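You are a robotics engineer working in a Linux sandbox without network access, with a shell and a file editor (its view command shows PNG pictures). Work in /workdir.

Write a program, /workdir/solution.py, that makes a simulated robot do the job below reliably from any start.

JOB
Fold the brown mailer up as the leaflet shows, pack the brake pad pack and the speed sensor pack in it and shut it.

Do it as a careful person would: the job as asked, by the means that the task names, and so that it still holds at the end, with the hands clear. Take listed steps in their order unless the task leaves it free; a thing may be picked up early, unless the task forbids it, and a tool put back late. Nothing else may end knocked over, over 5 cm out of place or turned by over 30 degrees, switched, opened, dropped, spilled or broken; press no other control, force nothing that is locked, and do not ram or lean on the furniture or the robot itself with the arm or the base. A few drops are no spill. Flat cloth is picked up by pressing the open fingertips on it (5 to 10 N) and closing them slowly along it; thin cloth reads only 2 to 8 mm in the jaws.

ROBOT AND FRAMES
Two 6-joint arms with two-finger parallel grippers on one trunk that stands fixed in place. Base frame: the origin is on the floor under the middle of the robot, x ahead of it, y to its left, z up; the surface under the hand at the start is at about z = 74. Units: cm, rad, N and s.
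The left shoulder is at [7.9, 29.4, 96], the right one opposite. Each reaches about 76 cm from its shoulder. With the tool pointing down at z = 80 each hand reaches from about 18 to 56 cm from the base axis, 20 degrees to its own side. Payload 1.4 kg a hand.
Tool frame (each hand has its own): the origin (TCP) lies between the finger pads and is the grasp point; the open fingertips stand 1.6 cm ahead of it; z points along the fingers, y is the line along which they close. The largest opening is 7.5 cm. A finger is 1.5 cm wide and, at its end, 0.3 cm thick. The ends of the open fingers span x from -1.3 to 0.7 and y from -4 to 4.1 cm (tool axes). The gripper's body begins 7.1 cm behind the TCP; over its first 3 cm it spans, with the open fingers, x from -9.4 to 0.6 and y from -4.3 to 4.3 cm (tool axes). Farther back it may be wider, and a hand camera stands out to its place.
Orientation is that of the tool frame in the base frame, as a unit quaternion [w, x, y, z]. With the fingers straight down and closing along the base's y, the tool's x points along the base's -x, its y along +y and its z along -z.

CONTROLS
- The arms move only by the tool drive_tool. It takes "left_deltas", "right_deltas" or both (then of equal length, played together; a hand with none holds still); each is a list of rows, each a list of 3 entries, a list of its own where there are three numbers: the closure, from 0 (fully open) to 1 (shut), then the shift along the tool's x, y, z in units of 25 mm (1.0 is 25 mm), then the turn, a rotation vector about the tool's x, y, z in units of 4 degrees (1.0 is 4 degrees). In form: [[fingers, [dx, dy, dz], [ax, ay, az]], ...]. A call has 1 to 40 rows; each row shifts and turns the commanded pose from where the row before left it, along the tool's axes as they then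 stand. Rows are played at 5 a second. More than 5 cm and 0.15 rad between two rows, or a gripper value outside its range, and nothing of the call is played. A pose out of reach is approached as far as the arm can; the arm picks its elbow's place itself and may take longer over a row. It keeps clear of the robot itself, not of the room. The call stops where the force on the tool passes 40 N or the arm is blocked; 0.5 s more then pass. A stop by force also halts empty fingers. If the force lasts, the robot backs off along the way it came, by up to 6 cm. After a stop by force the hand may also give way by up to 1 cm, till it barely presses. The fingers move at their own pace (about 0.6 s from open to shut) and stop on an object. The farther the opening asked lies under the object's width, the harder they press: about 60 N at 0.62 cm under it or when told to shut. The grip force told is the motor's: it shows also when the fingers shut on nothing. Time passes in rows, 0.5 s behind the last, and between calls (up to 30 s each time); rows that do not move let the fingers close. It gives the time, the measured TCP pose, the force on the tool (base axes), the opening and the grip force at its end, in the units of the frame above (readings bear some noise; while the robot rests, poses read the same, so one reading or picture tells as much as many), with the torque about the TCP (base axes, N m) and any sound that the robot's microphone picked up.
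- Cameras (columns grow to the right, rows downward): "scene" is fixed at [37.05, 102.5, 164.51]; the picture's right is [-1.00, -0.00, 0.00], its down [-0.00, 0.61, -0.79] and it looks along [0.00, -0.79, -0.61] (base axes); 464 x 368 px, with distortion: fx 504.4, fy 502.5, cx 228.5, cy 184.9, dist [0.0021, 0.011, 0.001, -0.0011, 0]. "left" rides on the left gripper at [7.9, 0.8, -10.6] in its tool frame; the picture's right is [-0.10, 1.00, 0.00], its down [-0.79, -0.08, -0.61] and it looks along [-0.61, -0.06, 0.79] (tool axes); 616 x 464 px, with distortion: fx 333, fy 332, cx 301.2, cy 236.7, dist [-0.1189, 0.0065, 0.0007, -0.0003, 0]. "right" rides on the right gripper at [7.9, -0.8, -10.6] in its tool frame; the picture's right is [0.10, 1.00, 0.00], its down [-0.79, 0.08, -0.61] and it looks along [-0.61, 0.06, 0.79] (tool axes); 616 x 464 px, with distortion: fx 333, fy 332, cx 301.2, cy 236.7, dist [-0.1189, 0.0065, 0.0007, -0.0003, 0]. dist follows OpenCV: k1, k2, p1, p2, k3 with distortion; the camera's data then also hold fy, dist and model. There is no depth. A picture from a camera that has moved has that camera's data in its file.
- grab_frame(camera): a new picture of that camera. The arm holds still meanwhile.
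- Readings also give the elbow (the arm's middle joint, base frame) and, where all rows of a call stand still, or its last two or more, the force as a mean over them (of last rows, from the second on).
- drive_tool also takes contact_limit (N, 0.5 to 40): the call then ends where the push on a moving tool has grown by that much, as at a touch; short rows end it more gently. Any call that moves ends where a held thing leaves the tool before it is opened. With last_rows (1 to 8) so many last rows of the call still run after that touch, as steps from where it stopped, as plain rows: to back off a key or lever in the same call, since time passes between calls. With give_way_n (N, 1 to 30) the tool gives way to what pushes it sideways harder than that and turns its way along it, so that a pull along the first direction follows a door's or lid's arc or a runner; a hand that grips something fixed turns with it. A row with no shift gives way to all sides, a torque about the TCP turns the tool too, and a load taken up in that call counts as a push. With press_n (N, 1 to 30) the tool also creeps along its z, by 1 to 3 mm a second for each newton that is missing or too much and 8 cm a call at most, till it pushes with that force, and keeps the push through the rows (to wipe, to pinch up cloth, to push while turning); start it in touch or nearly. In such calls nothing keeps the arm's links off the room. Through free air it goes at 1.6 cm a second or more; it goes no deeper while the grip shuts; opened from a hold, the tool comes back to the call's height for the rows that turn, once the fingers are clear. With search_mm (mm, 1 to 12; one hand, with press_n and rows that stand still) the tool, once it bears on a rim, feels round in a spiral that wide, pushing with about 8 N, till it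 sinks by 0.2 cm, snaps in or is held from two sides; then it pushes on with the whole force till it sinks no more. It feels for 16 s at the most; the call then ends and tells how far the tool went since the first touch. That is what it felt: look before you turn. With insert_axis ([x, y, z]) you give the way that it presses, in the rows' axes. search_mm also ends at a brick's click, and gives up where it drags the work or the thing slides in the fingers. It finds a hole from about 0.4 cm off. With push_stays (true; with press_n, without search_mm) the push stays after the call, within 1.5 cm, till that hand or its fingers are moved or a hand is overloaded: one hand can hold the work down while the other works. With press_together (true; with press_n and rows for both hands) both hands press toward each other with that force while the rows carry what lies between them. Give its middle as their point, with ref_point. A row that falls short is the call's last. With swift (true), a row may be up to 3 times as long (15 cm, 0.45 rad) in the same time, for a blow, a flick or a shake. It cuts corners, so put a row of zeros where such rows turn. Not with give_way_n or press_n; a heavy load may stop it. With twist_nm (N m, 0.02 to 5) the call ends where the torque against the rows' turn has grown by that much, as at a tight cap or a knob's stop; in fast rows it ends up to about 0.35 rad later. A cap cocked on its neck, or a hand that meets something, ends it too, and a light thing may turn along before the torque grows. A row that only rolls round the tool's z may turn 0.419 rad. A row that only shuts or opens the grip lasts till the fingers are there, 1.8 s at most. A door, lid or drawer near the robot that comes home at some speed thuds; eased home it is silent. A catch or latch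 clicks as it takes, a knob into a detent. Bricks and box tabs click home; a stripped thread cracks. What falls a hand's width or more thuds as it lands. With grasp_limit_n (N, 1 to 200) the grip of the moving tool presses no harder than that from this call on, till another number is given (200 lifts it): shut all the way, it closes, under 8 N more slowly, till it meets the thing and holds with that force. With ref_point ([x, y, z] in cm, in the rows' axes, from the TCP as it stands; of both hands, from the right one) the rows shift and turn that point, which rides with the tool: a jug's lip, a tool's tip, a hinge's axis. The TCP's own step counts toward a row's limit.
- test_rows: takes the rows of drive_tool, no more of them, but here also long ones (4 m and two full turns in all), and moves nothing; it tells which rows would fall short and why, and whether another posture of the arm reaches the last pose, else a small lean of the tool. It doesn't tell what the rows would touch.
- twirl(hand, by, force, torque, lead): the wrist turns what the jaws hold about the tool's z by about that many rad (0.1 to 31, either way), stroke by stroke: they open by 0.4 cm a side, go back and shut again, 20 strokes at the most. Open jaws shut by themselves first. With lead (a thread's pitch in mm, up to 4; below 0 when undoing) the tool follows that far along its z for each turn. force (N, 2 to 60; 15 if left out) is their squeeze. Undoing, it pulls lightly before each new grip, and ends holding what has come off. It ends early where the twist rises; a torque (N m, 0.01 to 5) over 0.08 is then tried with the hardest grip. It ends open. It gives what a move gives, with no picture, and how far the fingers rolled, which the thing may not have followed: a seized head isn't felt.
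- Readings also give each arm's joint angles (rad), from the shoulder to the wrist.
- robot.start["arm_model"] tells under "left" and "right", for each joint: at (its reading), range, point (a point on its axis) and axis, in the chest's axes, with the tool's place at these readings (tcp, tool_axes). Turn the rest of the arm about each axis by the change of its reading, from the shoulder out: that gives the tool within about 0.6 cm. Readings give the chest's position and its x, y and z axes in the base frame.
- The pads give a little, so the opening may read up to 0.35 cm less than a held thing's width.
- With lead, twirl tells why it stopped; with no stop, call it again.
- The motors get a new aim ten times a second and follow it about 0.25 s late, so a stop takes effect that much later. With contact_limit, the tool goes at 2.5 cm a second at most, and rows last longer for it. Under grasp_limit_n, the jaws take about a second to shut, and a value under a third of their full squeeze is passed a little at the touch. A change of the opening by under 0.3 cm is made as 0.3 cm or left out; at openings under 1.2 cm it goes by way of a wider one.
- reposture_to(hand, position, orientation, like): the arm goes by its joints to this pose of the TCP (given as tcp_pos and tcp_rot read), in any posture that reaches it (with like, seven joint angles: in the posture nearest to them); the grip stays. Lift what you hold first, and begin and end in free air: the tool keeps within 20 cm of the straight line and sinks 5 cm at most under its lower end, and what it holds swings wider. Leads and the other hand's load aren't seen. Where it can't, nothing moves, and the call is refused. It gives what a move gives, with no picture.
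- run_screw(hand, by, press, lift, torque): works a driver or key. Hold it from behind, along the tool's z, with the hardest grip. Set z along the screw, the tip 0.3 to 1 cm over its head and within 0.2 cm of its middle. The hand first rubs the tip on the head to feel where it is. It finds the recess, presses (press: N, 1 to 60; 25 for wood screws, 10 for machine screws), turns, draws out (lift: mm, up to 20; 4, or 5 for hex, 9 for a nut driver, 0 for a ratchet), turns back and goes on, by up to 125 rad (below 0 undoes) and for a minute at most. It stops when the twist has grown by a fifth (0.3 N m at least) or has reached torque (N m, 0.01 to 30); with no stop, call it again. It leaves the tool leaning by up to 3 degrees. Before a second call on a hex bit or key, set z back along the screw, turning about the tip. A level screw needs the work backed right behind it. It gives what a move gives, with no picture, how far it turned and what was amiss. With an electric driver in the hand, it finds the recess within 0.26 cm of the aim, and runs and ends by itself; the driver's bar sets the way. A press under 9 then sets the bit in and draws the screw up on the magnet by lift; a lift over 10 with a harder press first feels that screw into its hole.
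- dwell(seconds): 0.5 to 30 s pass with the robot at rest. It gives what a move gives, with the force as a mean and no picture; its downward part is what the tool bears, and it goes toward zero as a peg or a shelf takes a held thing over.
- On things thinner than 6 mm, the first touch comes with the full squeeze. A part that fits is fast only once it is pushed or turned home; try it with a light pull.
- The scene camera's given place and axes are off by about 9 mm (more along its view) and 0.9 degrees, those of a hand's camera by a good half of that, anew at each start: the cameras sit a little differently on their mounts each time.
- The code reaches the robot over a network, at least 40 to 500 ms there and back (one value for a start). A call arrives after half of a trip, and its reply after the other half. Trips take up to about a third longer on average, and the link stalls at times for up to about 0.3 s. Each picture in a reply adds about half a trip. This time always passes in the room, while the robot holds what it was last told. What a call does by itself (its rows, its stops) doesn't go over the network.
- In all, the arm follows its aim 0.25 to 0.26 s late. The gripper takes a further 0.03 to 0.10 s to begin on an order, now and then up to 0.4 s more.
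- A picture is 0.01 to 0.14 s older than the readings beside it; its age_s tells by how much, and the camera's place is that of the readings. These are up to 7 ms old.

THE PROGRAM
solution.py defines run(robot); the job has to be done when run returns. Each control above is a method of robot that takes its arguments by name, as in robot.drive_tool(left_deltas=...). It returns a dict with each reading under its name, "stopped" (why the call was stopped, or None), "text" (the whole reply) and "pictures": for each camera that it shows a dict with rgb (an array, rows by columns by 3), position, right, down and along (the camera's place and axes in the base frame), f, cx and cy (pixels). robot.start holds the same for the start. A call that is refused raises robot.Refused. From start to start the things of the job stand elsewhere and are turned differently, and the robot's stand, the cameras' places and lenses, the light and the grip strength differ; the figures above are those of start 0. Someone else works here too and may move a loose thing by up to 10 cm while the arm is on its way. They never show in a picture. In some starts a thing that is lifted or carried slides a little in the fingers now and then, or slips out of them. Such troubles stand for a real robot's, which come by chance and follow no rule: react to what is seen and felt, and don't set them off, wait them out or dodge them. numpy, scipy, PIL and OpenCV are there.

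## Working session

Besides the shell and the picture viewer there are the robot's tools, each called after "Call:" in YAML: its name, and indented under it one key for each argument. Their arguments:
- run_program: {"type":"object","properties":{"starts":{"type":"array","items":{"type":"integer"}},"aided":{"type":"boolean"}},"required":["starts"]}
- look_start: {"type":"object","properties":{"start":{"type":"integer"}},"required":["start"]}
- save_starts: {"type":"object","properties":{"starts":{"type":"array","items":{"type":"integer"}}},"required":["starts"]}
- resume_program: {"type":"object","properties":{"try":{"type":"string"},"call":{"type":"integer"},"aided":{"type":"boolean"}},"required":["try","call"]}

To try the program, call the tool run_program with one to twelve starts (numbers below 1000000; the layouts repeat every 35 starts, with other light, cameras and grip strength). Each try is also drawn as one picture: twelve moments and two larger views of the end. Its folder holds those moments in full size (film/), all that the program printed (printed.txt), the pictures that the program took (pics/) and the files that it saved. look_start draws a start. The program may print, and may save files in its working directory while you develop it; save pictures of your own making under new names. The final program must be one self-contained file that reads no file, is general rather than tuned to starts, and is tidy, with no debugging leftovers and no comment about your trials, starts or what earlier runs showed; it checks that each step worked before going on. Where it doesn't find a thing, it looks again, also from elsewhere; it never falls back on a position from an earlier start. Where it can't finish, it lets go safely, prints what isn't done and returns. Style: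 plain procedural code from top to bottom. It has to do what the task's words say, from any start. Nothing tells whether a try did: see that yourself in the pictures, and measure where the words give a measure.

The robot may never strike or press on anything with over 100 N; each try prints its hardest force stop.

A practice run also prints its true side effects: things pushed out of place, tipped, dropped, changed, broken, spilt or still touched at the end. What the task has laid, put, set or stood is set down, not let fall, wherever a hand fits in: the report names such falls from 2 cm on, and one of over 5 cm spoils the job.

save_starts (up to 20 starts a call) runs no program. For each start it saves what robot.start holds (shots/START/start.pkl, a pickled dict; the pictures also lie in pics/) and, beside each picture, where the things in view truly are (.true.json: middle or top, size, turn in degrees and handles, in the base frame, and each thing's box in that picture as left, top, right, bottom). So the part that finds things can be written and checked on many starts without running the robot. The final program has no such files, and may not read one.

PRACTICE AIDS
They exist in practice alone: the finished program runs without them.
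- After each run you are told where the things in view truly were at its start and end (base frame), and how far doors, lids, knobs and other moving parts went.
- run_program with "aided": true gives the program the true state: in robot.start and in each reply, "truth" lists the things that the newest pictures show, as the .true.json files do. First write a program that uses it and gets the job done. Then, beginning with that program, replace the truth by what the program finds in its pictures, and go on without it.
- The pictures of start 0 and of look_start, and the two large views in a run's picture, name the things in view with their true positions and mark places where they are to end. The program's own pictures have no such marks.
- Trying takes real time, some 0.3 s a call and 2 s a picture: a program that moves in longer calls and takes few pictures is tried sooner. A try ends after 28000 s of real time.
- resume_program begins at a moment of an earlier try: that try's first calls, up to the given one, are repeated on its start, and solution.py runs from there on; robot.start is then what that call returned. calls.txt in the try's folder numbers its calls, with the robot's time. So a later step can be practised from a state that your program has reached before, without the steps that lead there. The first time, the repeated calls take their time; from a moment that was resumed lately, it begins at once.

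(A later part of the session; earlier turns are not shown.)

Call:
run_program:
  starts: [20,21,22,23,24,25,26,27]

```text
start 20: the program ran to its end; ended at 554 s after 223 calls; force stops 0; side effects: none; picture: runs/132_start20/film.png
truly, at the start (base frame, cm): brown mailer middle [37.8, 3.8, 74.1], turned -87.0 degrees; brake pad pack middle [50.7, 41.8, 74.8], turned -24.0 degrees; brown mailer inside top [38.2, 3.8, 74.3], turned -87.0 degrees; speed sensor pack middle [52.2, -18.1, 74.8], turned -20.0 degrees; brown mailer left front ear middle [28.8, 14.8, 74.1], turned to -0.0 degrees (shut 90.0, open 0.0); brown mailer right front ear middle [30.1, -8.1, 74.1], turned to -0.0 degrees (shut 90.0, open 0.0); brown mailer left wall top middle [36.9, 19.3, 74.1], turned to 0.0 degrees (shut 90.0, open 0.0); brown mailer left outer wall middle [37.1, 16.0, 74.1], turned to -0.0 degrees (shut 90.0, open 0.0); brown mailer left inner wall middle [36.7, 22.4, 74.1], turned to 0.0 degrees (shut 90.0, open 0.0); brown mailer front wall middle [29.3, 3.3, 74.1], turned to -0.0 degrees (shut 90.0, open 0.0); brown mailer right outer wall middle [38.6, -8.4, 74.1], turned to -0.0 degrees (shut 90.0, open 0.0); brown mailer right wall top middle [38.8, -11.6, 74.1], turned to 0.0 degrees (shut 90.0, open 0.0); brown mailer right inner wall middle [39.0, -14.8, 74.1], turned to 0.0 degrees (shut 90.0, open 0.0); brown mailer left back ear middle [45.6, 15.8, 74.1], turned to 0.0 degrees (shut 90.0, open 0.0); brown mailer right back ear middle [46.9, -7.1, 74.1], turned to 0.0 degrees (shut 90.0, open 0.0); brown mailer back wall middle [46.4, 4.3, 74.1], turned to -0.0 degrees (shut 90.0, open 0.0)
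truly, at the end (base frame, cm): brown mailer middle [41.1, 0.0, 74.2], turned 31.0 degrees; brake pad pack middle [50.7, 41.8, 74.8], turned -24.0 degrees; brown mailer inside top [40.9, 0.4, 74.3], turned 31.0 degrees; speed sensor pack middle [40.7, -42.3, 74.8], turned -20.0 degrees; brown mailer right lid wing middle [41.2, 19.9, 74.2], turned to 0.0 degrees (shut 90.0, open 0.0); brown mailer tuck flap middle [28.2, 21.4, 74.2], turned to 0.2 degrees (shut 90.0, open 0.0); brown mailer left front ear middle [35.6, -13.1, 74.2], turned to 0.1 degrees (shut 90.0, open 0.0); brown mailer lid middle [32.4, 14.5, 74.1], turned to 0.0 degrees (shut 90.0, open 0.0); brown mailer right back ear middle [46.6, 13.1, 74.2], turned to 0.2 degrees (shut 90.0, open 0.0); brown mailer back wall middle [36.7, 7.4, 74.2], turned to -0.0 degrees (shut 90.0, open 0.0); brown mailer front wall middle [45.5, -7.3, 74.2], turned to 0.0 degrees (shut 90.0, open 0.0); brown mailer left wall top middle [27.8, -8.0, 74.2], turned to 0.2 degrees (shut 90.0, open 0.0); brown mailer left inner wall middle [25.1, -9.6, 74.2], turned to -0.0 degrees (shut 90.0, open 0.0); brown mailer left outer wall middle [30.6, -6.3, 74.2], turned to 0.0 degrees (shut 90.0, open 0.0); brown mailer left lid wing middle [23.5, 9.3, 74.2], turned to 0.3 degrees (shut 90.0, open 0.0); brown mailer right outer wall middle [51.6, 6.3, 74.2], turned to 0.0 degrees (shut 90.0, open 0.0)
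truly, parts that move: brown mailer left front ear turns from 90 (shut) to 0 (open) degrees: -0 at the start, -0 to 0.2 on the way, 0.1 at the end; brown mailer right front ear turns from 90 (shut) to 0 (open) degrees: -0 at the start, -0.1 to 0.3 on the way, 0.3 at the end; brown mailer left wall top turns from 90 (shut) to 0 (open) degrees: 0 at the start, 0 to 0.2 on the way, 0.2 at the end; brown mailer left outer wall turns from 90 (shut) to 0 (open) degrees: -0 at the start, -0 to -0 on the way, 0 at the end; brown mailer left inner wall turns from 90 (shut) to 0 (open) degrees: 0 at the start, 0 to 0 on the way, -0 at the end; brown mailer front wall turns from 90 (shut) to 0 (open) degrees: -0 at the start, -0.1 to -0 on the way, 0 at the end; brown mailer right outer wall turns from 90 (shut) to 0 (open) degrees: -0 at the start, -0 to -0 on the way, 0 at the end; brown mailer right wall top turns from 90 (shut) to 0 (open) degrees: 0 at the start, 0 to 0 on the way, -0 at the end
Stopped: could not turn the blank. Not done: lay out, fold front and back, fold ears, fold sides, pack both, fold lid, shut lid.

start 21: the program ran to its end; ended at 566 s after 239 calls; force stops 0; side effects: none; picture: runs/132_start21/film.png
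truly, at the start (base frame, cm): brown mailer middle [31.1, -1.4, 74.1], turned -100.0 degrees; brake pad pack middle [47.5, 24.2, 74.8], turned 67.0 degrees; brown mailer inside top [31.5, -1.5, 74.3], turned -100.0 degrees; speed sensor pack middle [53.4, -27.0, 74.8], turned -31.0 degrees; brown mailer left wall top middle [33.8, 13.9, 74.1], turned to 0.0 degrees (shut 90.0, open 0.0); brown mailer left inner wall middle [34.3, 17.0, 74.1], turned to 0.0 degrees (shut 90.0, open 0.0); brown mailer left outer wall middle [33.2, 10.7, 74.1], turned to -0.0 degrees (shut 90.0, open 0.0); brown mailer left front ear middle [24.8, 11.3, 74.1], turned to -0.0 degrees (shut 90.0, open 0.0); brown mailer left back ear middle [41.4, 8.5, 74.1], turned to 0.0 degrees (shut 90.0, open 0.0); brown mailer front wall middle [22.7, 0.0, 74.1], turned to 0.0 degrees (shut 90.0, open 0.0); brown mailer back wall middle [39.6, -2.9, 74.1], turned to -0.0 degrees (shut 90.0, open 0.0); brown mailer left lid wing middle [49.7, 5.9, 74.1], turned to 0.0 degrees (shut 90.0, open 0.0); brown mailer right inner wall middle [28.0, -19.8, 74.1], turned to 0.0 degrees (shut 90.0, open 0.0); brown mailer lid middle [47.8, -4.3, 74.1], turned to -0.0 degrees (shut 90.0, open 0.0); brown mailer right wall top middle [28.5, -16.7, 74.1], turned to 0.0 degrees (shut 90.0, open 0.0); brown mailer right front ear middle [20.9, -11.3, 74.1], turned to -0.0 degrees (shut 90.0, open 0.0)
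truly, at the end (base frame, cm): brown mailer middle [39.9, -0.3, 74.2], turned 149.0 degrees; brake pad pack middle [39.3, 41.6, 74.8], turned 19.0 degrees; brown mailer inside top [39.7, -0.6, 74.3], turned 149.0 degrees; speed sensor pack middle [39.6, -42.2, 74.8], turned -19.0 degrees; brown mailer left lid wing middle [40.1, -20.2, 74.2], turned to 0.0 degrees (shut 90.0, open 0.0); brown mailer tuck flap middle [27.2, -21.8, 74.2], turned to 0.2 degrees (shut 90.0, open 0.0); brown mailer right front ear middle [34.4, 12.8, 74.2], turned to 0.1 degrees (shut 90.0, open 0.0); brown mailer lid middle [31.3, -14.9, 74.2], turned to 0.0 degrees (shut 90.0, open 0.0); brown mailer left back ear middle [45.5, -13.4, 74.2], turned to 0.2 degrees (shut 90.0, open 0.0); brown mailer front wall middle [44.3, 7.0, 74.2], turned to 0.0 degrees (shut 90.0, open 0.0); brown mailer back wall middle [35.6, -7.7, 74.2], turned to -0.0 degrees (shut 90.0, open 0.0); brown mailer right wall top middle [26.6, 7.6, 74.2], turned to 0.2 degrees (shut 90.0, open 0.0); brown mailer right inner wall middle [23.9, 9.2, 74.2], turned to -0.0 degrees (shut 90.0, open 0.0); brown mailer right outer wall middle [29.4, 5.9, 74.2], turned to -0.0 degrees (shut 90.0, open 0.0); brown mailer right lid wing middle [22.4, -9.7, 74.2], turned to 0.2 degrees (shut 90.0, open 0.0); brown mailer left outer wall middle [50.5, -6.5, 74.2], turned to 0.0 degrees (shut 90.0, open 0.0)
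truly, parts that move: brown mailer left wall top turns from 90 (shut) to 0 (open) degrees: 0 at the start, 0 to 0 on the way, -0 at the end; brown mailer left inner wall turns from 90 (shut) to 0 (open) degrees: 0 at the start, 0 to 0 on the way, -0 at the end; brown mailer left outer wall turns from 90 (shut) to 0 (open) degrees: -0 at the start, -0 to -0 on the way, 0 at the end; brown mailer left front ear turns from 90 (shut) to 0 (open) degrees: -0 at the start, -0 to 0.2 on the way, 0.2 at the end; brown mailer left back ear turns from 90 (shut) to 0 (open) degrees: 0 at the start, 0 to 0.2 on the way, 0.2 at the end; brown mailer front wall turns from 90 (shut) to 0 (open) degrees: 0 at the start, 0 to 0 on the way, 0 at the end; brown mailer back wall turns from 90 (shut) to 0 (open) degrees: -0 at the start, -0 to -0 on the way, -0 at the end; brown mailer left lid wing turns from 90 (shut) to 0 (open) degrees: 0 at the start, 0 to 0.3 on the way, 0 at the end
Stopped: could not turn the blank. Not done: lay out, fold front and back, fold ears, fold sides, pack both, fold lid, shut lid.

start 22: the program ran to its end; ended at 348 s after 141 calls; force stops 0; side effects: none; picture: runs/132_start22/film.png
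truly, at the start (base frame, cm): brown mailer middle [39.9, -32.3, 74.1], turned -60.0 degrees; brake pad pack middle [75.1, -11.9, 74.8], turned -99.0 degrees; brown mailer inside top [40.2, -32.1, 74.3], turned -60.0 degrees; speed sensor pack middle [21.6, -43.8, 74.8], turned -8.0 degrees; brown mailer left inner wall middle [30.6, -16.2, 74.1], turned to -0.0 degrees (shut 90.0, open 0.0); brown mailer left front ear middle [26.9, -26.6, 74.1], turned to -0.0 degrees (shut 90.0, open 0.0); brown mailer left wall top middle [32.1, -18.9, 74.1], turned to -0.0 degrees (shut 90.0, open 0.0); brown mailer front wall middle [32.5, -36.6, 74.1], turned to 0.0 degrees (shut 90.0, open 0.0); brown mailer left outer wall middle [33.8, -21.7, 74.1], turned to -0.0 degrees (shut 90.0, open 0.0); brown mailer left back ear middle [41.4, -18.2, 74.1], turned to 0.0 degrees (shut 90.0, open 0.0); brown mailer left lid wing middle [49.5, -14.9, 74.1], turned to 0.0 degrees (shut 90.0, open 0.0); brown mailer back wall middle [47.3, -28.1, 74.1], turned to -0.0 degrees (shut 90.0, open 0.0); brown mailer right front ear middle [38.3, -46.5, 74.1], turned to -0.0 degrees (shut 90.0, open 0.0); brown mailer right outer wall middle [46.0, -43.0, 74.1], turned to -0.0 degrees (shut 90.0, open 0.0); brown mailer right wall top middle [47.6, -45.8, 74.1], turned to 0.0 degrees (shut 90.0, open 0.0); brown mailer right back ear middle [52.9, -38.1, 74.1], turned to 0.0 degrees (shut 90.0, open 0.0)
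truly, at the end (base frame, cm): brown mailer middle [31.4, -38.9, 74.2], turned -52.0 degrees; brake pad pack middle [24.8, -59.9, 74.8], turned -58.0 degrees; brown mailer inside top [31.7, -38.6, 74.3], turned -52.0 degrees; speed sensor pack middle [18.7, -46.1, 74.8], turned -26.0 degrees; brown mailer back wall middle [38.1, -33.5, 74.1], turned to 0.0 degrees (shut 90.0, open 0.0); brown mailer lid middle [44.7, -28.3, 74.2], turned to 0.0 degrees (shut 90.0, open 0.0); brown mailer left lid wing middle [38.4, -20.2, 74.2], turned to 0.1 degrees (shut 90.0, open 0.0); brown mailer left back ear middle [30.9, -24.6, 74.2], turned to 0.0 degrees (shut 90.0, open 0.0); brown mailer tuck flap middle [51.0, -23.4, 74.2], turned to -0.0 degrees (shut 90.0, open 0.0); brown mailer left outer wall middle [23.8, -29.3, 74.2], turned to -0.0 degrees (shut 90.0, open 0.0); brown mailer left wall top middle [21.8, -26.7, 74.1], turned to -0.0 degrees (shut 90.0, open 0.0); brown mailer right lid wing middle [51.2, -36.4, 74.2], turned to 0.0 degrees (shut 90.0, open 0.0); brown mailer right back ear middle [45.2, -42.6, 74.2], turned to 0.0 degrees (shut 90.0, open 0.0); brown mailer left inner wall middle [19.8, -24.2, 74.1], turned to -0.0 degrees (shut 90.0, open 0.0); brown mailer right outer wall middle [39.0, -48.5, 74.1], turned to -0.0 degrees (shut 90.0, open 0.0); brown mailer front wall middle [24.8, -44.2, 74.2], turned to 0.0 degrees (shut 90.0, open 0.0)
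truly, parts that move: brown mailer left inner wall turns from 90 (shut) to 0 (open) degrees: -0 at the start, -0 to -0 on the way, -0 at the end; brown mailer left front ear turns from 90 (shut) to 0 (open) degrees: -0 at the start, -0 to -0 on the way, 0 at the end; brown mailer left wall top turns from 90 (shut) to 0 (open) degrees: -0 at the start, -0 to -0 on the way, -0 at the end; brown mailer front wall turns from 90 (shut) to 0 (open) degrees: 0 at the start, 0 to 0 on the way, 0 at the end; brown mailer left outer wall turns from 90 (shut) to 0 (open) degrees: -0 at the start, -0 to -0 on the way, -0 at the end; brown mailer left back ear turns from 90 (shut) to 0 (open) degrees: 0 at the start, 0 to 0 on the way, 0 at the end; brown mailer left lid wing turns from 90 (shut) to 0 (open) degrees: 0 at the start, 0 to 0.1 on the way, 0.1 at the end; brown mailer back wall turns from 90 (shut) to 0 (open) degrees: -0 at the start, -0 to -0 on the way, 0 at the end
turn the blank: the left arm was stopped on its way
turn the blank: the left arm was stopped on its way
turn the blank: the left arm was stopped on its way
turn the blank: the left arm was stopped on its way
turn the blank: the left arm was stopped on its way
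turn the blank: the left arm was stopped on its way
turn the blank: the left arm was stopped on its way
turn the blank: the left arm was stopped on its way
turn the blank: the left arm was stopped on its way
turn the blank: the left arm was stopped on its way
Stopped: could not turn the blank. Not done: lay out, fold front and back, fold ears, fold sides, pack both, fold lid, shut lid.

start 23: the program ran to its end; ended at 1572 s after 785 calls; force stops 0; side effects: none; picture: runs/132_start23/film.png
truly, at the start (base frame, cm): brown mailer middle [34.4, -35.6, 74.1], turned -16.0 degrees; brake pad pack middle [58.7, -14.8, 74.8], turned 137.0 degrees; brown mailer inside top [34.6, -35.2, 74.3], turned -16.0 degrees; speed sensor pack middle [17.8, -55.2, 74.8], turned 125.0 degrees; brown mailer left front ear middle [21.1, -40.5, 74.1], turned to -0.0 degrees (shut 90.0, open 0.0); brown mailer front wall middle [32.1, -43.8, 74.1], turned to 0.0 degrees (shut 90.0, open 0.0); brown mailer right front ear middle [43.2, -46.8, 74.1], turned to -0.0 degrees (shut 90.0, open 0.0); brown mailer left outer wall middle [22.7, -32.2, 74.1], turned to -0.0 degrees (shut 90.0, open 0.0); brown mailer left wall top middle [19.6, -31.3, 74.1], turned to 0.0 degrees (shut 90.0, open 0.0); brown mailer left inner wall middle [16.5, -30.4, 74.1], turned to 0.0 degrees (shut 90.0, open 0.0); leaflet middle [55.8, -60.6, 87.3], turned -140.0 degrees; brown mailer right outer wall middle [46.2, -38.9, 74.1], turned to -0.0 degrees (shut 90.0, open 0.0); brown mailer right wall top middle [49.3, -39.8, 74.1], turned to 0.0 degrees (shut 90.0, open 0.0); brown mailer left back ear middle [25.7, -24.3, 74.1], turned to 0.0 degrees (shut 90.0, open 0.0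)
truly, at the end (base frame, cm): brown mailer right wall top middle [40.7, -15.1, 80.0], turned to 84.0 degrees (shut 90.0, open 0.0); brown mailer right outer wall middle [40.7, -15.4, 77.1], turned to 89.5 degrees (shut 90.0, open 0.0); brown mailer right lid wing middle [40.8, -14.2, 77.6], turned to 92.8 degrees (shut 90.0, open 0.0); brown mailer right inner wall middle [40.7, -14.7, 77.2], turned to 95.2 degrees (shut 90.0, open 0.0); brown mailer left wall top middle [42.3, 2.9, 80.0], turned to 82.5 degrees (shut 90.0, open 0.0); brown mailer lid middle [41.5, -6.1, 79.7], turned to 91.2 degrees (shut 90.0, open 0.0); brown mailer left outer wall middle [42.3, 3.2, 77.1], turned to 89.6 degrees (shut 90.0, open 0.0); brown mailer left inner wall middle [42.2, 2.5, 77.2], turned to 96.8 degrees (shut 90.0, open 0.0); brown mailer left lid wing middle [42.2, 2.0, 77.6], turned to 92.0 degrees (shut 90.0, open 0.0); brown mailer front wall middle [35.8, -5.6, 77.0], turned to 89.4 degrees (shut 90.0, open 0.0); brown mailer tuck flap middle [36.1, -5.7, 77.0], turned to 88.3 degrees (shut 90.0, open 0.0); brown mailer back wall middle [47.1, -6.6, 77.1], turned to 91.1 degrees (shut 90.0, open 0.0); leaflet middle [55.8, -60.6, 87.3], turned -140.0 degrees
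truly, parts that move: brown mailer left front ear turns from 90 (shut) to 0 (open) degrees: -0 at the start, -22.5 to 168.7 on the way, 89.5 at the end; brown mailer front wall turns from 90 (shut) to 0 (open) degrees: 0 at the start, -9.6 to 146.2 on the way, 89.4 at the end; brown mailer right front ear turns from 90 (shut) to 0 (open) degrees: -0 at the start, -22.5 to 172 on the way, 89.5 at the end; brown mailer left outer wall turns from 90 (shut) to 0 (open) degrees: -0 at the start, -0.9 to 90.5 on the way, 89.6 at the end; brown mailer left wall top turns from 90 (shut) to 0 (open) degrees: 0 at the start, 0 to 99.5 on the way, 82.5 at the end; brown mailer left inner wall turns from 90 (shut) to 0 (open) degrees: 0 at the start, 0 to 109.4 on the way, 96.8 at the end; brown mailer right outer wall turns from 90 (shut) to 0 (open) degrees: -0 at the start, -1.1 to 90.7 on the way, 89.5 at the end; brown mailer right wall top turns from 90 (shut) to 0 (open) degrees: 0 at the start, 0 to 99.2 on the way, 84 at the end
set the brake pad pack aside: the right hand was held up
turn the blank: the left arm was stopped on its way
pack the brake pad pack: the pack is not where it was

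start 24: the program ran to its end; ended at 1567 s after 742 calls; force stops 1, the hardest at 40 N; side effects: none; picture: runs/132_start24/film.png
truly, at the start (base frame, cm): brown mailer middle [50.1, 2.2, 74.1], turned 147.0 degrees; brake pad pack middle [37.8, 26.7, 74.8], turned -13.0 degrees; brown mailer inside top [49.9, 1.9, 74.3], turned 147.0 degrees; speed sensor pack middle [39.7, -30.1, 74.8], turned -134.0 degrees; brown mailer right inner wall middle [34.5, 12.4, 74.1], turned to 0.0 degrees (shut 90.0, open 0.0); brown mailer right wall top middle [37.1, 10.7, 74.1], turned to 0.0 degrees (shut 90.0, open 0.0); brown mailer right outer wall middle [39.9, 8.9, 74.1], turned to -0.0 degrees (shut 90.0, open 0.0); brown mailer right back ear middle [35.9, 1.5, 74.1], turned to 0.0 degrees (shut 90.0, open 0.0); brown mailer right front ear middle [45.1, 15.6, 74.1], turned to -0.0 degrees (shut 90.0, open 0.0); brown mailer right lid wing middle [32.1, -6.4, 74.1], turned to 0.0 degrees (shut 90.0, open 0.0); brown mailer back wall middle [45.4, -4.9, 74.1], turned to -0.0 degrees (shut 90.0, open 0.0); brown mailer front wall middle [54.8, 9.4, 74.1], turned to 0.0 degrees (shut 90.0, open 0.0); brown mailer lid middle [40.8, -12.0, 74.1], turned to -0.0 degrees (shut 90.0, open 0.0); brown mailer tuck flap middle [36.4, -18.7, 74.1], turned to -0.0 degrees (shut 90.0, open 0.0); brown mailer left back ear middle [55.1, -11.1, 74.1], turned to 0.0 degrees (shut 90.0, open 0.0); brown mailer left outer wall middle [60.4, -4.5, 74.1], turned to -0.0 degrees (shut 90.0, open 0.0)
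truly, at the end (base frame, cm): brown mailer left wall top middle [40.0, 9.1, 80.0], turned to 81.7 degrees (shut 90.0, open 0.0); brown mailer right wall top middle [40.3, -9.0, 80.0], turned to 81.0 degrees (shut 90.0, open 0.0); brown mailer left outer wall middle [40.0, 9.4, 77.1], turned to 89.6 degrees (shut 90.0, open 0.0); brown mailer left inner wall middle [40.0, 8.7, 77.2], turned to 97.5 degrees (shut 90.0, open 0.0); brown mailer left lid wing middle [40.0, 8.2, 77.7], turned to 93.0 degrees (shut 90.0, open 0.0); brown mailer right outer wall middle [40.3, -9.3, 77.1], turned to 89.6 degrees (shut 90.0, open 0.0); brown mailer right lid wing middle [40.3, -8.0, 77.7], turned to 92.4 degrees (shut 90.0, open 0.0); brown mailer right inner wall middle [40.2, -8.6, 77.2], turned to 98.2 degrees (shut 90.0, open 0.0); brown mailer lid middle [40.2, 0.1, 79.8], turned to 90.8 degrees (shut 90.0, open 0.0); brown mailer tuck flap middle [34.7, 0.0, 77.1], turned to 88.8 degrees (shut 90.0, open 0.0); brown mailer front wall middle [34.4, 0.0, 77.0], turned to 89.4 degrees (shut 90.0, open 0.0); brown mailer back wall middle [45.7, 0.2, 77.1], turned to 91.0 degrees (shut 90.0, open 0.0)
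truly, parts that move: brown mailer right inner wall turns from 90 (shut) to 0 (open) degrees: 0 at the start, 0 to 111.5 on the way, 98.2 at the end; brown mailer right wall top turns from 90 (shut) to 0 (open) degrees: 0 at the start, -1.1 to 99 on the way, 81 at the end; brown mailer right outer wall turns from 90 (shut) to 0 (open) degrees: -0 at the start, -1.5 to 90.5 on the way, 89.6 at the end; brown mailer right back ear turns from 90 (shut) to 0 (open) degrees: 0 at the start, -0.7 to 155.9 on the way, 89.5 at the end; brown mailer right front ear turns from 90 (shut) to 0 (open) degrees: -0 at the start, -16.2 to 171.9 on the way, 89.5 at the end; brown mailer right lid wing turns from 90 (shut) to 0 (open) degrees: 0 at the start, 0 to 162.7 on the way, 92.4 at the end; brown mailer back wall turns from 90 (shut) to 0 (open) degrees: -0 at the start, -0 to 135.2 on the way, 91 at the end; brown mailer front wall turns from 90 (shut) to 0 (open) degrees: 0 at the start, -8.6 to 144 on the way, 89.4 at the end
raise the front and back walls: the left hand was held up

start 25: the program ran to its end; ended at 585 s after 241 calls; force stops 0; side effects: none; picture: runs/132_start25/film.png
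truly, at the start (base frame, cm): brown mailer middle [33.7, 7.6, 74.1], turned -118.0 degrees; brake pad pack middle [45.3, 33.5, 74.8], turned -168.0 degrees; brown mailer inside top [34.0, 7.4, 74.3], turned -118.0 degrees; speed sensor pack middle [40.0, -24.5, 74.8], turned -39.0 degrees; brown mailer right wall top middle [26.4, -6.0, 74.1], turned to 0.0 degrees (shut 90.0, open 0.0); brown mailer right outer wall middle [27.9, -3.2, 74.1], turned to -0.0 degrees (shut 90.0, open 0.0); brown mailer right inner wall middle [24.9, -8.9, 74.1], turned to 0.0 degrees (shut 90.0, open 0.0); brown mailer left inner wall middle [42.5, 24.1, 74.1], turned to 0.0 degrees (shut 90.0, open 0.0); brown mailer right back ear middle [35.7, -6.5, 74.1], turned to 0.0 degrees (shut 90.0, open 0.0); brown mailer right front ear middle [20.9, 1.4, 74.1], turned to -0.0 degrees (shut 90.0, open 0.0); brown mailer left wall top middle [41.0, 21.3, 74.1], turned to 0.0 degrees (shut 90.0, open 0.0); brown mailer left front ear middle [31.6, 21.7, 74.1], turned to -0.0 degrees (shut 90.0, open 0.0); brown mailer left outer wall middle [39.4, 18.4, 74.1], turned to -0.0 degrees (shut 90.0, open 0.0); brown mailer back wall middle [41.3, 3.6, 74.1], turned to -0.0 degrees (shut 90.0, open 0.0); brown mailer front wall middle [26.2, 11.6, 74.1], turned to 0.0 degrees (shut 90.0, open 0.0); brown mailer right lid wing middle [43.9, -9.5, 74.1], turned to 0.0 degrees (shut 90.0, open 0.0)
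truly, at the end (base frame, cm): brown mailer middle [41.2, -0.3, 74.2], turned 148.0 degrees; brake pad pack middle [41.4, 41.9, 74.8], turned -161.0 degrees; brown mailer inside top [41.0, -0.6, 74.3], turned 148.0 degrees; speed sensor pack middle [40.7, -41.9, 74.8], turned -20.0 degrees; brown mailer left lid wing middle [41.1, -20.2, 74.2], turned to 0.0 degrees (shut 90.0, open 0.0); brown mailer tuck flap middle [28.1, -21.6, 74.2], turned to 0.3 degrees (shut 90.0, open 0.0); brown mailer lid middle [32.3, -14.7, 74.2], turned to 0.0 degrees (shut 90.0, open 0.0); brown mailer left back ear middle [46.5, -13.5, 74.2], turned to 0.1 degrees (shut 90.0, open 0.0); brown mailer right front ear middle [35.8, 12.9, 74.2], turned to 0.3 degrees (shut 90.0, open 0.0); brown mailer back wall middle [36.7, -7.6, 74.2], turned to -0.0 degrees (shut 90.0, open 0.0); brown mailer front wall middle [45.6, 7.0, 74.2], turned to 0.0 degrees (shut 90.0, open 0.0); brown mailer right lid wing middle [23.5, -9.4, 74.2], turned to 0.1 degrees (shut 90.0, open 0.0); brown mailer right wall top middle [28.0, 7.8, 74.2], turned to 0.3 degrees (shut 90.0, open 0.0); brown mailer right inner wall middle [25.3, 9.5, 74.2], turned to -0.0 degrees (shut 90.0, open 0.0); brown mailer right outer wall middle [30.7, 6.1, 74.2], turned to -0.0 degrees (shut 90.0, open 0.0); brown mailer left outer wall middle [51.6, -6.7, 74.2], turned to 0.0 degrees (shut 90.0, open 0.0)
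truly, parts that move: brown mailer right wall top turns from 90 (shut) to 0 (open) degrees: 0 at the start, 0 to 0.4 on the way, 0.3 at the end; brown mailer right outer wall turns from 90 (shut) to 0 (open) degrees: -0 at the start, -0.1 to 0.1 on the way, -0 at the end; brown mailer right inner wall turns from 90 (shut) to 0 (open) degrees: 0 at the start, 0 to 0 on the way, -0 at the end; brown mailer left inner wall turns from 90 (shut) to 0 (open) degrees: 0 at the start, 0 to 0 on the way, -0 at the end; brown mailer right back ear turns from 90 (shut) to 0 (open) degrees: 0 at the start, 0 to 0.2 on the way, 0.2 at the end; brown mailer right front ear turns from 90 (shut) to 0 (open) degrees: -0 at the start, -0 to 0.3 on the way, 0.3 at the end; brown mailer left wall top turns from 90 (shut) to 0 (open) degrees: 0 at the start, 0 to 0 on the way, -0 at the end; brown mailer left front ear turns from 90 (shut) to 0 (open) degrees: -0 at the start, -0 to 0.1 on the way, 0.1 at the end
Stopped: could not turn the blank. Not done: lay out, fold front and back, fold ears, fold sides, pack both, fold lid, shut lid.

start 26: the program ran to its end; ended at 61 s after 43 calls; force stops 1, the hardest at 40 N; side effects: palm is still touched; picture: runs/132_start26/film.png
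truly, at the start (base frame, cm): brown mailer middle [29.2, 34.9, 74.1], turned 25.0 degrees; brake pad pack middle [0.6, 47.2, 74.8], turned 32.0 degrees; brown mailer inside top [29.0, 35.3, 74.3], turned 25.0 degrees; speed sensor pack middle [57.5, 17.6, 74.8], turned 101.0 degrees; brown mailer back wall middle [25.5, 42.6, 74.1], turned to -0.0 degrees (shut 90.0, open 0.0); brown mailer right back ear middle [35.9, 47.4, 74.1], turned to 0.0 degrees (shut 90.0, open 0.0); brown mailer right outer wall middle [40.2, 40.2, 74.1], turned to -0.0 degrees (shut 90.0, open 0.0); brown mailer right wall top middle [43.2, 41.5, 74.1], turned to 0.0 degrees (shut 90.0, open 0.0); brown mailer right lid wing middle [31.2, 54.7, 74.1], turned to 0.0 degrees (shut 90.0, open 0.0); brown mailer lid middle [21.9, 50.2, 74.1], turned to -0.0 degrees (shut 90.0, open 0.0); brown mailer right inner wall middle [46.0, 42.9, 74.1], turned to 0.0 degrees (shut 90.0, open 0.0); brown mailer front wall middle [32.8, 27.2, 74.1], turned to 0.0 degrees (shut 90.0, open 0.0); brown mailer right front ear middle [43.2, 32.2, 74.1], turned to -0.0 degrees (shut 90.0, open 0.0); brown mailer left front ear middle [22.4, 22.4, 74.1], turned to -0.0 degrees (shut 90.0, open 0.0); brown mailer left back ear middle [15.2, 37.6, 74.1], turned to 0.0 degrees (shut 90.0, open 0.0); brown mailer left outer wall middle [18.1, 29.6, 74.1], turned to -0.0 degrees (shut 90.0, open 0.0)
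truly, at the end (base frame, cm): brown mailer middle [29.2, 34.9, 74.1], turned 25.0 degrees; brake pad pack middle [0.6, 47.2, 74.8], turned 32.0 degrees; brown mailer inside top [29.0, 35.3, 74.3], turned 25.0 degrees; brown mailer front wall middle [32.8, 27.2, 74.1], turned to 0.0 degrees (shut 90.0, open 0.0); brown mailer right front ear middle [43.2, 32.2, 74.1], turned to -0.0 degrees (shut 90.0, open 0.0); brown mailer right outer wall middle [40.2, 40.2, 74.1], turned to -0.0 degrees (shut 90.0, open 0.0); brown mailer right wall top middle [43.2, 41.5, 74.1], turned to 0.0 degrees (shut 90.0, open 0.0); brown mailer right inner wall middle [46.0, 42.9, 74.1], turned to 0.0 degrees (shut 90.0, open 0.0); brown mailer left front ear middle [22.4, 22.4, 74.1], turned to -0.0 degrees (shut 90.0, open 0.0); brown mailer back wall middle [25.5, 42.6, 74.1], turned to -0.0 degrees (shut 90.0, open 0.0); brown mailer right back ear middle [35.9, 47.4, 74.1], turned to 0.0 degrees (shut 90.0, open 0.0); brown mailer left outer wall middle [18.1, 29.6, 74.1], turned to -0.0 degrees (shut 90.0, open 0.0); brown mailer left wall top middle [15.2, 28.2, 74.1], turned to 0.0 degrees (shut 90.0, open 0.0); brown mailer left back ear middle [15.2, 37.6, 74.1], turned to 0.0 degrees (shut 90.0, open 0.0); brown mailer left inner wall middle [12.3, 26.9, 74.1], turned to 0.0 degrees (shut 90.0, open 0.0); brown mailer right lid wing middle [31.2, 54.7, 74.1], turned to 0.0 degrees (shut 90.0, open 0.0)
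truly, parts that move: brown mailer back wall turns from 90 (shut) to 0 (open) degrees: -0 at the start, -0 to -0 on the way, -0 at the end; brown mailer right back ear turns from 90 (shut) to 0 (open) degrees: 0 at the start, 0 to 0 on the way, 0 at the end; brown mailer right outer wall turns from 90 (shut) to 0 (open) degrees: -0 at the start, -0 to -0 on the way, -0 at the end; brown mailer right wall top turns from 90 (shut) to 0 (open) degrees: 0 at the start, 0 to 0 on the way, 0 at the end; brown mailer right lid wing turns from 90 (shut) to 0 (open) degrees: 0 at the start, 0 to 0 on the way, 0 at the end; brown mailer lid turns from 90 (shut) to 0 (open) degrees: -0 at the start, -0 to -0 on the way, -0 at the end; brown mailer right inner wall turns from 90 (shut) to 0 (open) degrees: 0 at the start, 0 to 0 on the way, 0 at the end; brown mailer front wall turns from 90 (shut) to 0 (open) degrees: 0 at the start, 0 to 0 on the way, 0 at the end
Stopped: the right arm was stopped on its way. Not done: lay out, fold front and back, fold ears, fold sides, pack both, fold lid, shut lid.
While taking the hands away: the right arm was stopped on its way.

start 27: the program ran to its end; ended at 64 s after 50 calls; force stops 0; side effects: none; picture: runs/132_start27/film.png
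truly, at the start (base frame, cm): brown mailer middle [45.6, -26.8, 74.1], turned 140.0 degrees; brake pad pack middle [52.7, -5.6, 74.8], turned -168.0 degrees; brown mailer inside top [45.4, -27.2, 74.3], turned 140.0 degrees; speed sensor pack middle [14.5, -46.7, 74.8], turned -48.0 degrees; brown mailer tuck flap middle [29.5, -45.9, 74.1], turned to -0.0 degrees (shut 90.0, open 0.0); brown mailer lid middle [34.7, -39.8, 74.1], turned to -0.0 degrees (shut 90.0, open 0.0); brown mailer right lid wing middle [26.7, -33.1, 74.1], turned to 0.0 degrees (shut 90.0, open 0.0); brown mailer left lid wing middle [42.5, -46.5, 74.1], turned to 0.0 degrees (shut 90.0, open 0.0); leaflet middle [51.6, -60.0, 87.3], turned -149.0 degrees; brown mailer back wall middle [40.1, -33.4, 74.1], turned to -0.0 degrees (shut 90.0, open 0.0); brown mailer right back ear middle [31.4, -25.8, 74.1], turned to 0.0 degrees (shut 90.0, open 0.0)
truly, at the end (base frame, cm): brown mailer middle [45.6, -26.8, 74.1], turned 140.0 degrees; brake pad pack middle [52.7, -5.6, 74.8], turned -168.0 degrees; brown mailer inside top [45.4, -27.2, 74.3], turned 140.0 degrees; speed sensor pack middle [14.5, -46.7, 74.8], turned -48.0 degrees; brown mailer right back ear middle [31.4, -25.8, 74.1], turned to 0.0 degrees (shut 90.0, open 0.0); brown mailer back wall middle [40.1, -33.4, 74.1], turned to -0.0 degrees (shut 90.0, open 0.0); brown mailer right outer wall middle [36.3, -18.9, 74.1], turned to -0.0 degrees (shut 90.0, open 0.0); brown mailer right wall top middle [33.8, -16.8, 74.1], turned to 0.0 degrees (shut 90.0, open 0.0); brown mailer right lid wing middle [26.7, -33.1, 74.1], turned to 0.0 degrees (shut 90.0, open 0.0); brown mailer lid middle [34.7, -39.8, 74.1], turned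 to -0.0 degrees (shut 90.0, open 0.0); brown mailer right inner wall middle [31.4, -14.8, 74.1], turned to 0.0 degrees (shut 90.0, open 0.0); brown mailer right front ear middle [42.3, -13.0, 74.1], turned to -0.0 degrees (shut 90.0, open 0.0); brown mailer front wall middle [51.2, -20.4, 74.1], turned to 0.0 degrees (shut 90.0, open 0.0); brown mailer left back ear middle [48.9, -40.7, 74.1], turned to 0.0 degrees (shut 90.0, open 0.0); brown mailer left outer wall middle [55.0, -34.8, 74.1], turned to -0.0 degrees (shut 90.0, open 0.0); brown mailer left lid wing middle [42.5, -46.5, 74.1], turned to 0.0 degrees (shut 90.0, open 0.0)
truly, parts that move: brown mailer tuck flap turns from 90 (shut) to 0 (open) degrees: -0 at the start, -0 to -0 on the way, -0 at the end; brown mailer lid turns from 90 (shut) to 0 (open) degrees: -0 at the start, -0 to -0 on the way, -0 at the end; brown mailer right lid wing turns from 90 (shut) to 0 (open) degrees: 0 at the start, 0 to 0 on the way, 0 at the end; brown mailer left lid wing turns from 90 (shut) to 0 (open) degrees: 0 at the start, 0 to 0 on the way, 0 at the end; brown mailer back wall turns from 90 (shut) to 0 (open) degrees: -0 at the start, -0 to -0 on the way, -0 at the end; brown mailer right back ear turns from 90 (shut) to 0 (open) degrees: 0 at the start, 0 to 0 on the way, 0 at the end; brown mailer right inner wall turns from 90 (shut) to 0 (open) degrees: 0 at the start, 0 to 0 on the way, 0 at the end; brown mailer right wall top turns from 90 (shut) to 0 (open) degrees: 0 at the start, 0 to 0 on the way, 0 at the end
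Stopped: could not find the mailer and both packs. Not done: lay out, fold front and back, fold ears, fold sides, pack both, fold lid, shut lid.
```

```bash
cd /workdir && ls && wc -l src/*.py && cat mk.sh exp_full.py && cat src/j_place.py
```

```text
cal0.pkl
cal10.pkl
cal_off.py
err0.pkl
err0.py
err1.py
exp.py
exp_a.py
exp_full.py
exp_lift.py
final.py
fit0.py
kin.py
kp.py
last.sh
lg.sh
lib0.py
mk.sh
mos.py
off.py
old
ov.py
ov2.py
pics
pr.sh
runs
shots
sm.py
solution.py
src
start0
sub.py
t.py
t2.py
tips0.py
tips1.py
top.py
tr.py
trc.py
v
   316 src/a_arm.py
   140 src/d_model.py
   219 src/e_plan.py
   334 src/f_cam.py
   137 src/g_hands.py
   122 src/h_find.py
   160 src/i_packs.py
   116 src/j_place.py
   299 src/k_fold.py
   123 src/l_lid.py
   116 src/m_job.py
   129 src/x_dev.py
  2211 total
cd /workdir; cat src/[a-w]_*.py src/x_dev.py ${1:-exp.py} > solution.py
def run(robot):
    begin(robot); stages(0); wait(10); peek('end',('left','right'))


# ---------------------------------------------------------------- where the mailer is folded

def corners_of(box, folds):
    R, t = placed(box, folds)
    return np.concatenate([np.c_[panel["corners"], 0 * panel["limits"]] @ R[k].T + t[k] for k, panel in enumerate(PANELS.values())])


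def cleared(box):
    """A pose of the mailer, shifted as far as it takes to keep it off other things."""
    for _ in range(12):
        corners = corners_of(box, S["folds"])
        gaps = gap_to_things(corners)
        if gaps.min() > 1.5:
            break
        box = box + np.r_[unit(box[:2] - corners[gaps.argmin(), :2]), 0]
    return box


def change_to(goal):
    return np.r_[goal[:2] - S["box"][:2], wrap(goal[2] - S["box"][2])]


def near_to(goal, slack):
    return np.linalg.norm(change_to(goal) * [1, 1, 0.35]) < slack


def passage(change, count, pivot=(0, 0, 0)):
    """The mailer's poses on its way through a change of place and heading, turning about a point of its own."""
    def swing(heading):
        return np.r_[(turn("z", heading) @ pivot)[:2], 0]

    start = S["box"]
    first, last = start + swing(start[2]), start + change + swing(start[2] + change[2])
    poses = [first + (last - first) * t for t in np.linspace(0, 1, count)]
    return [start] + [cleared(pose - swing(pose[2])) for pose in poses[1:]]


def walls_can_rise(box):
    """Whether the hands have room to raise the first walls of the blank at a pose."""
    kept = S["box"], S["packs"]
    S["box"], S["packs"] = box, {}
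    plans = plan_walls()
    S["box"], S["packs"] = kept
    return bool(plans) and min(plan["score"] for plan in plans) > 0.55


MIDDLE = np.array([0, 6.0, 0])


def choose_places():
    """Picks the pose for the blank's first folds and the place for all the rest, and notes the room that these need."""
    places = GRID[(GRID[..., 0] > 37) & (GRID[..., 0] < 52) & (np.abs(GRID[..., 1]) < 25)][:, :2]
    inside, apart = S["inside"][cell(places)], S["apart"][cell(places)]
    cost = np.abs(places[:, 0] - 41.5) / 2 + places[:, 1] ** 2 / 25 + np.maximum(12 - inside, 0) ** 2 / 6 + np.maximum(17 - apart, 0) / 2
    S["home"], trials = np.r_[places[cost.argmin()], 0.6 * places[cost.argmin(), 1] - 90], []
    for (x, y), room in zip(places, inside):
        for side in (1, -1) if x % 2 == y % 2 == 0 else ():
            box = np.array([x, y, 90 + 58 * side + 1.15 * y])
            crowded = max(2.5 - gap_to_things(corners_of(box, FLAT)).min(), 0) + max(15 - room, 0)
            effort = np.abs(change_to(box) * [0.05, 0.05, 0.02]).sum() + np.linalg.norm(box[:2] - S["home"][:2]) / 5
            trials.append((crowded + effort + max(-side * y, 0) / 3, *box))
    for _, *box in sorted(trials)[:40:2]:
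        if walls_can_rise(np.array(box)):
            middles = [pose[:2] + (turn("z", pose[2]) @ MIDDLE)[:2] for pose in passage(change_to(np.array(box)), 9, MIDDLE)]
            S["needed"] = middles[2:] + [S["home"][:2] + [0, y] for y in (-3, 3)]
            S["first"] = np.array(box)
            return
    raise Hitch("could not find room to fold the mailer")


SPOTS = np.array([(x * side, y, 0) for x, y in ((18, 0), (12, 0), (11, 8), (11, -8), (5, -8), (4, 3), (9, 17), (4, 24), (3, 14)) for side in (1, -1)], float)


def plan_drag(poses):
    """Where two fingertips press on the blank to take it through some poses; or None."""
    places = np.array([origin + SPOTS @ B.T for origin, B in map(box_frame, poses)])
    lying = np.min([gap for _, gap in gaps_to_card(SPOTS, S["folds"])], 0) < 0.6
    borne, options = lying & (S["inside"][cell(places)].min(0) > 2.5), []
    across = places[..., 1].mean(0) - places[:, borne, 1].mean()
    for hand in HANDS:
        options.append(holds([(*spot, abs(SIDE[hand] * y - 13) / 40) for spot, y in zip(SPOTS[borne], across[borne]) if SIDE[hand] * y > 4], (0, 15, 28)))
    way = [stop([0, 0, 0.3], force=-7 * UP, box=pose, touch=ALL) for pose in poses]
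    plan = all(options) and best_plan(way, options[0], way, options[1], hands=["left"])
    return plan if plan and plan["score"] > 0.2 else None


def drag_blank(goal):
    """Two fingertips press on the blank and slide it toward a pose, as far as they can in one stroke."""
    change = change_to(goal)
    shares = [(shift, min(turning, 75 / max(abs(change[2]), 1))) for shift in (1, 0.6, 0.3, 0) for turning in (1, 0.6, 0.3, 0.15, 0)]
    for shift, turning in sorted(shares, key=lambda s: np.abs(change * [1 - s[0], 1 - s[0], 0.3 - 0.3 * s[1]]).sum())[:-1]:
        poses = passage(change * [shift, shift, turning], 6, MIDDLE)
        plan = plan_drag(poses)
        if plan:
            break
    else:
        raise Hitch("the hands cannot both reach the blank")
    dev_plan(plan)
    plans, aims = (plan, plan["other"]), {}
    for plan in plans:
        approach(plan, stop([0, 0, 5]))
    for plan in plans:
        go(plan, [stop([0, 0, 1.2]), stop([0, 0, 0.3], step=0.3), stop([0, 0, 0.3], force=-7 * UP)])
    rows = int(np.abs(change * [shift, shift, 0.3 * turning]).sum() / 5) + 2
    for plan in plans:
        way = in_room(plan, [stop([0, 0, 0.3], box=pose, rows=rows) for pose in poses])
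        for before, after in zip(way[:-1], way[1:]):
            step = after["tip"] - before["tip"]
            after["force"] = np.r_[4.2 * step / (np.linalg.norm(step) + 0.2) - 7 * UP, 0, 0, 0]
        aims[plan["hand"]] = against_friction(plan["hand"], route_through(plan["hand"], way[1:]))
    play(aims)
    S["box"] = poses[-1]
    for hand in HANDS:
        let_go(hand)
```

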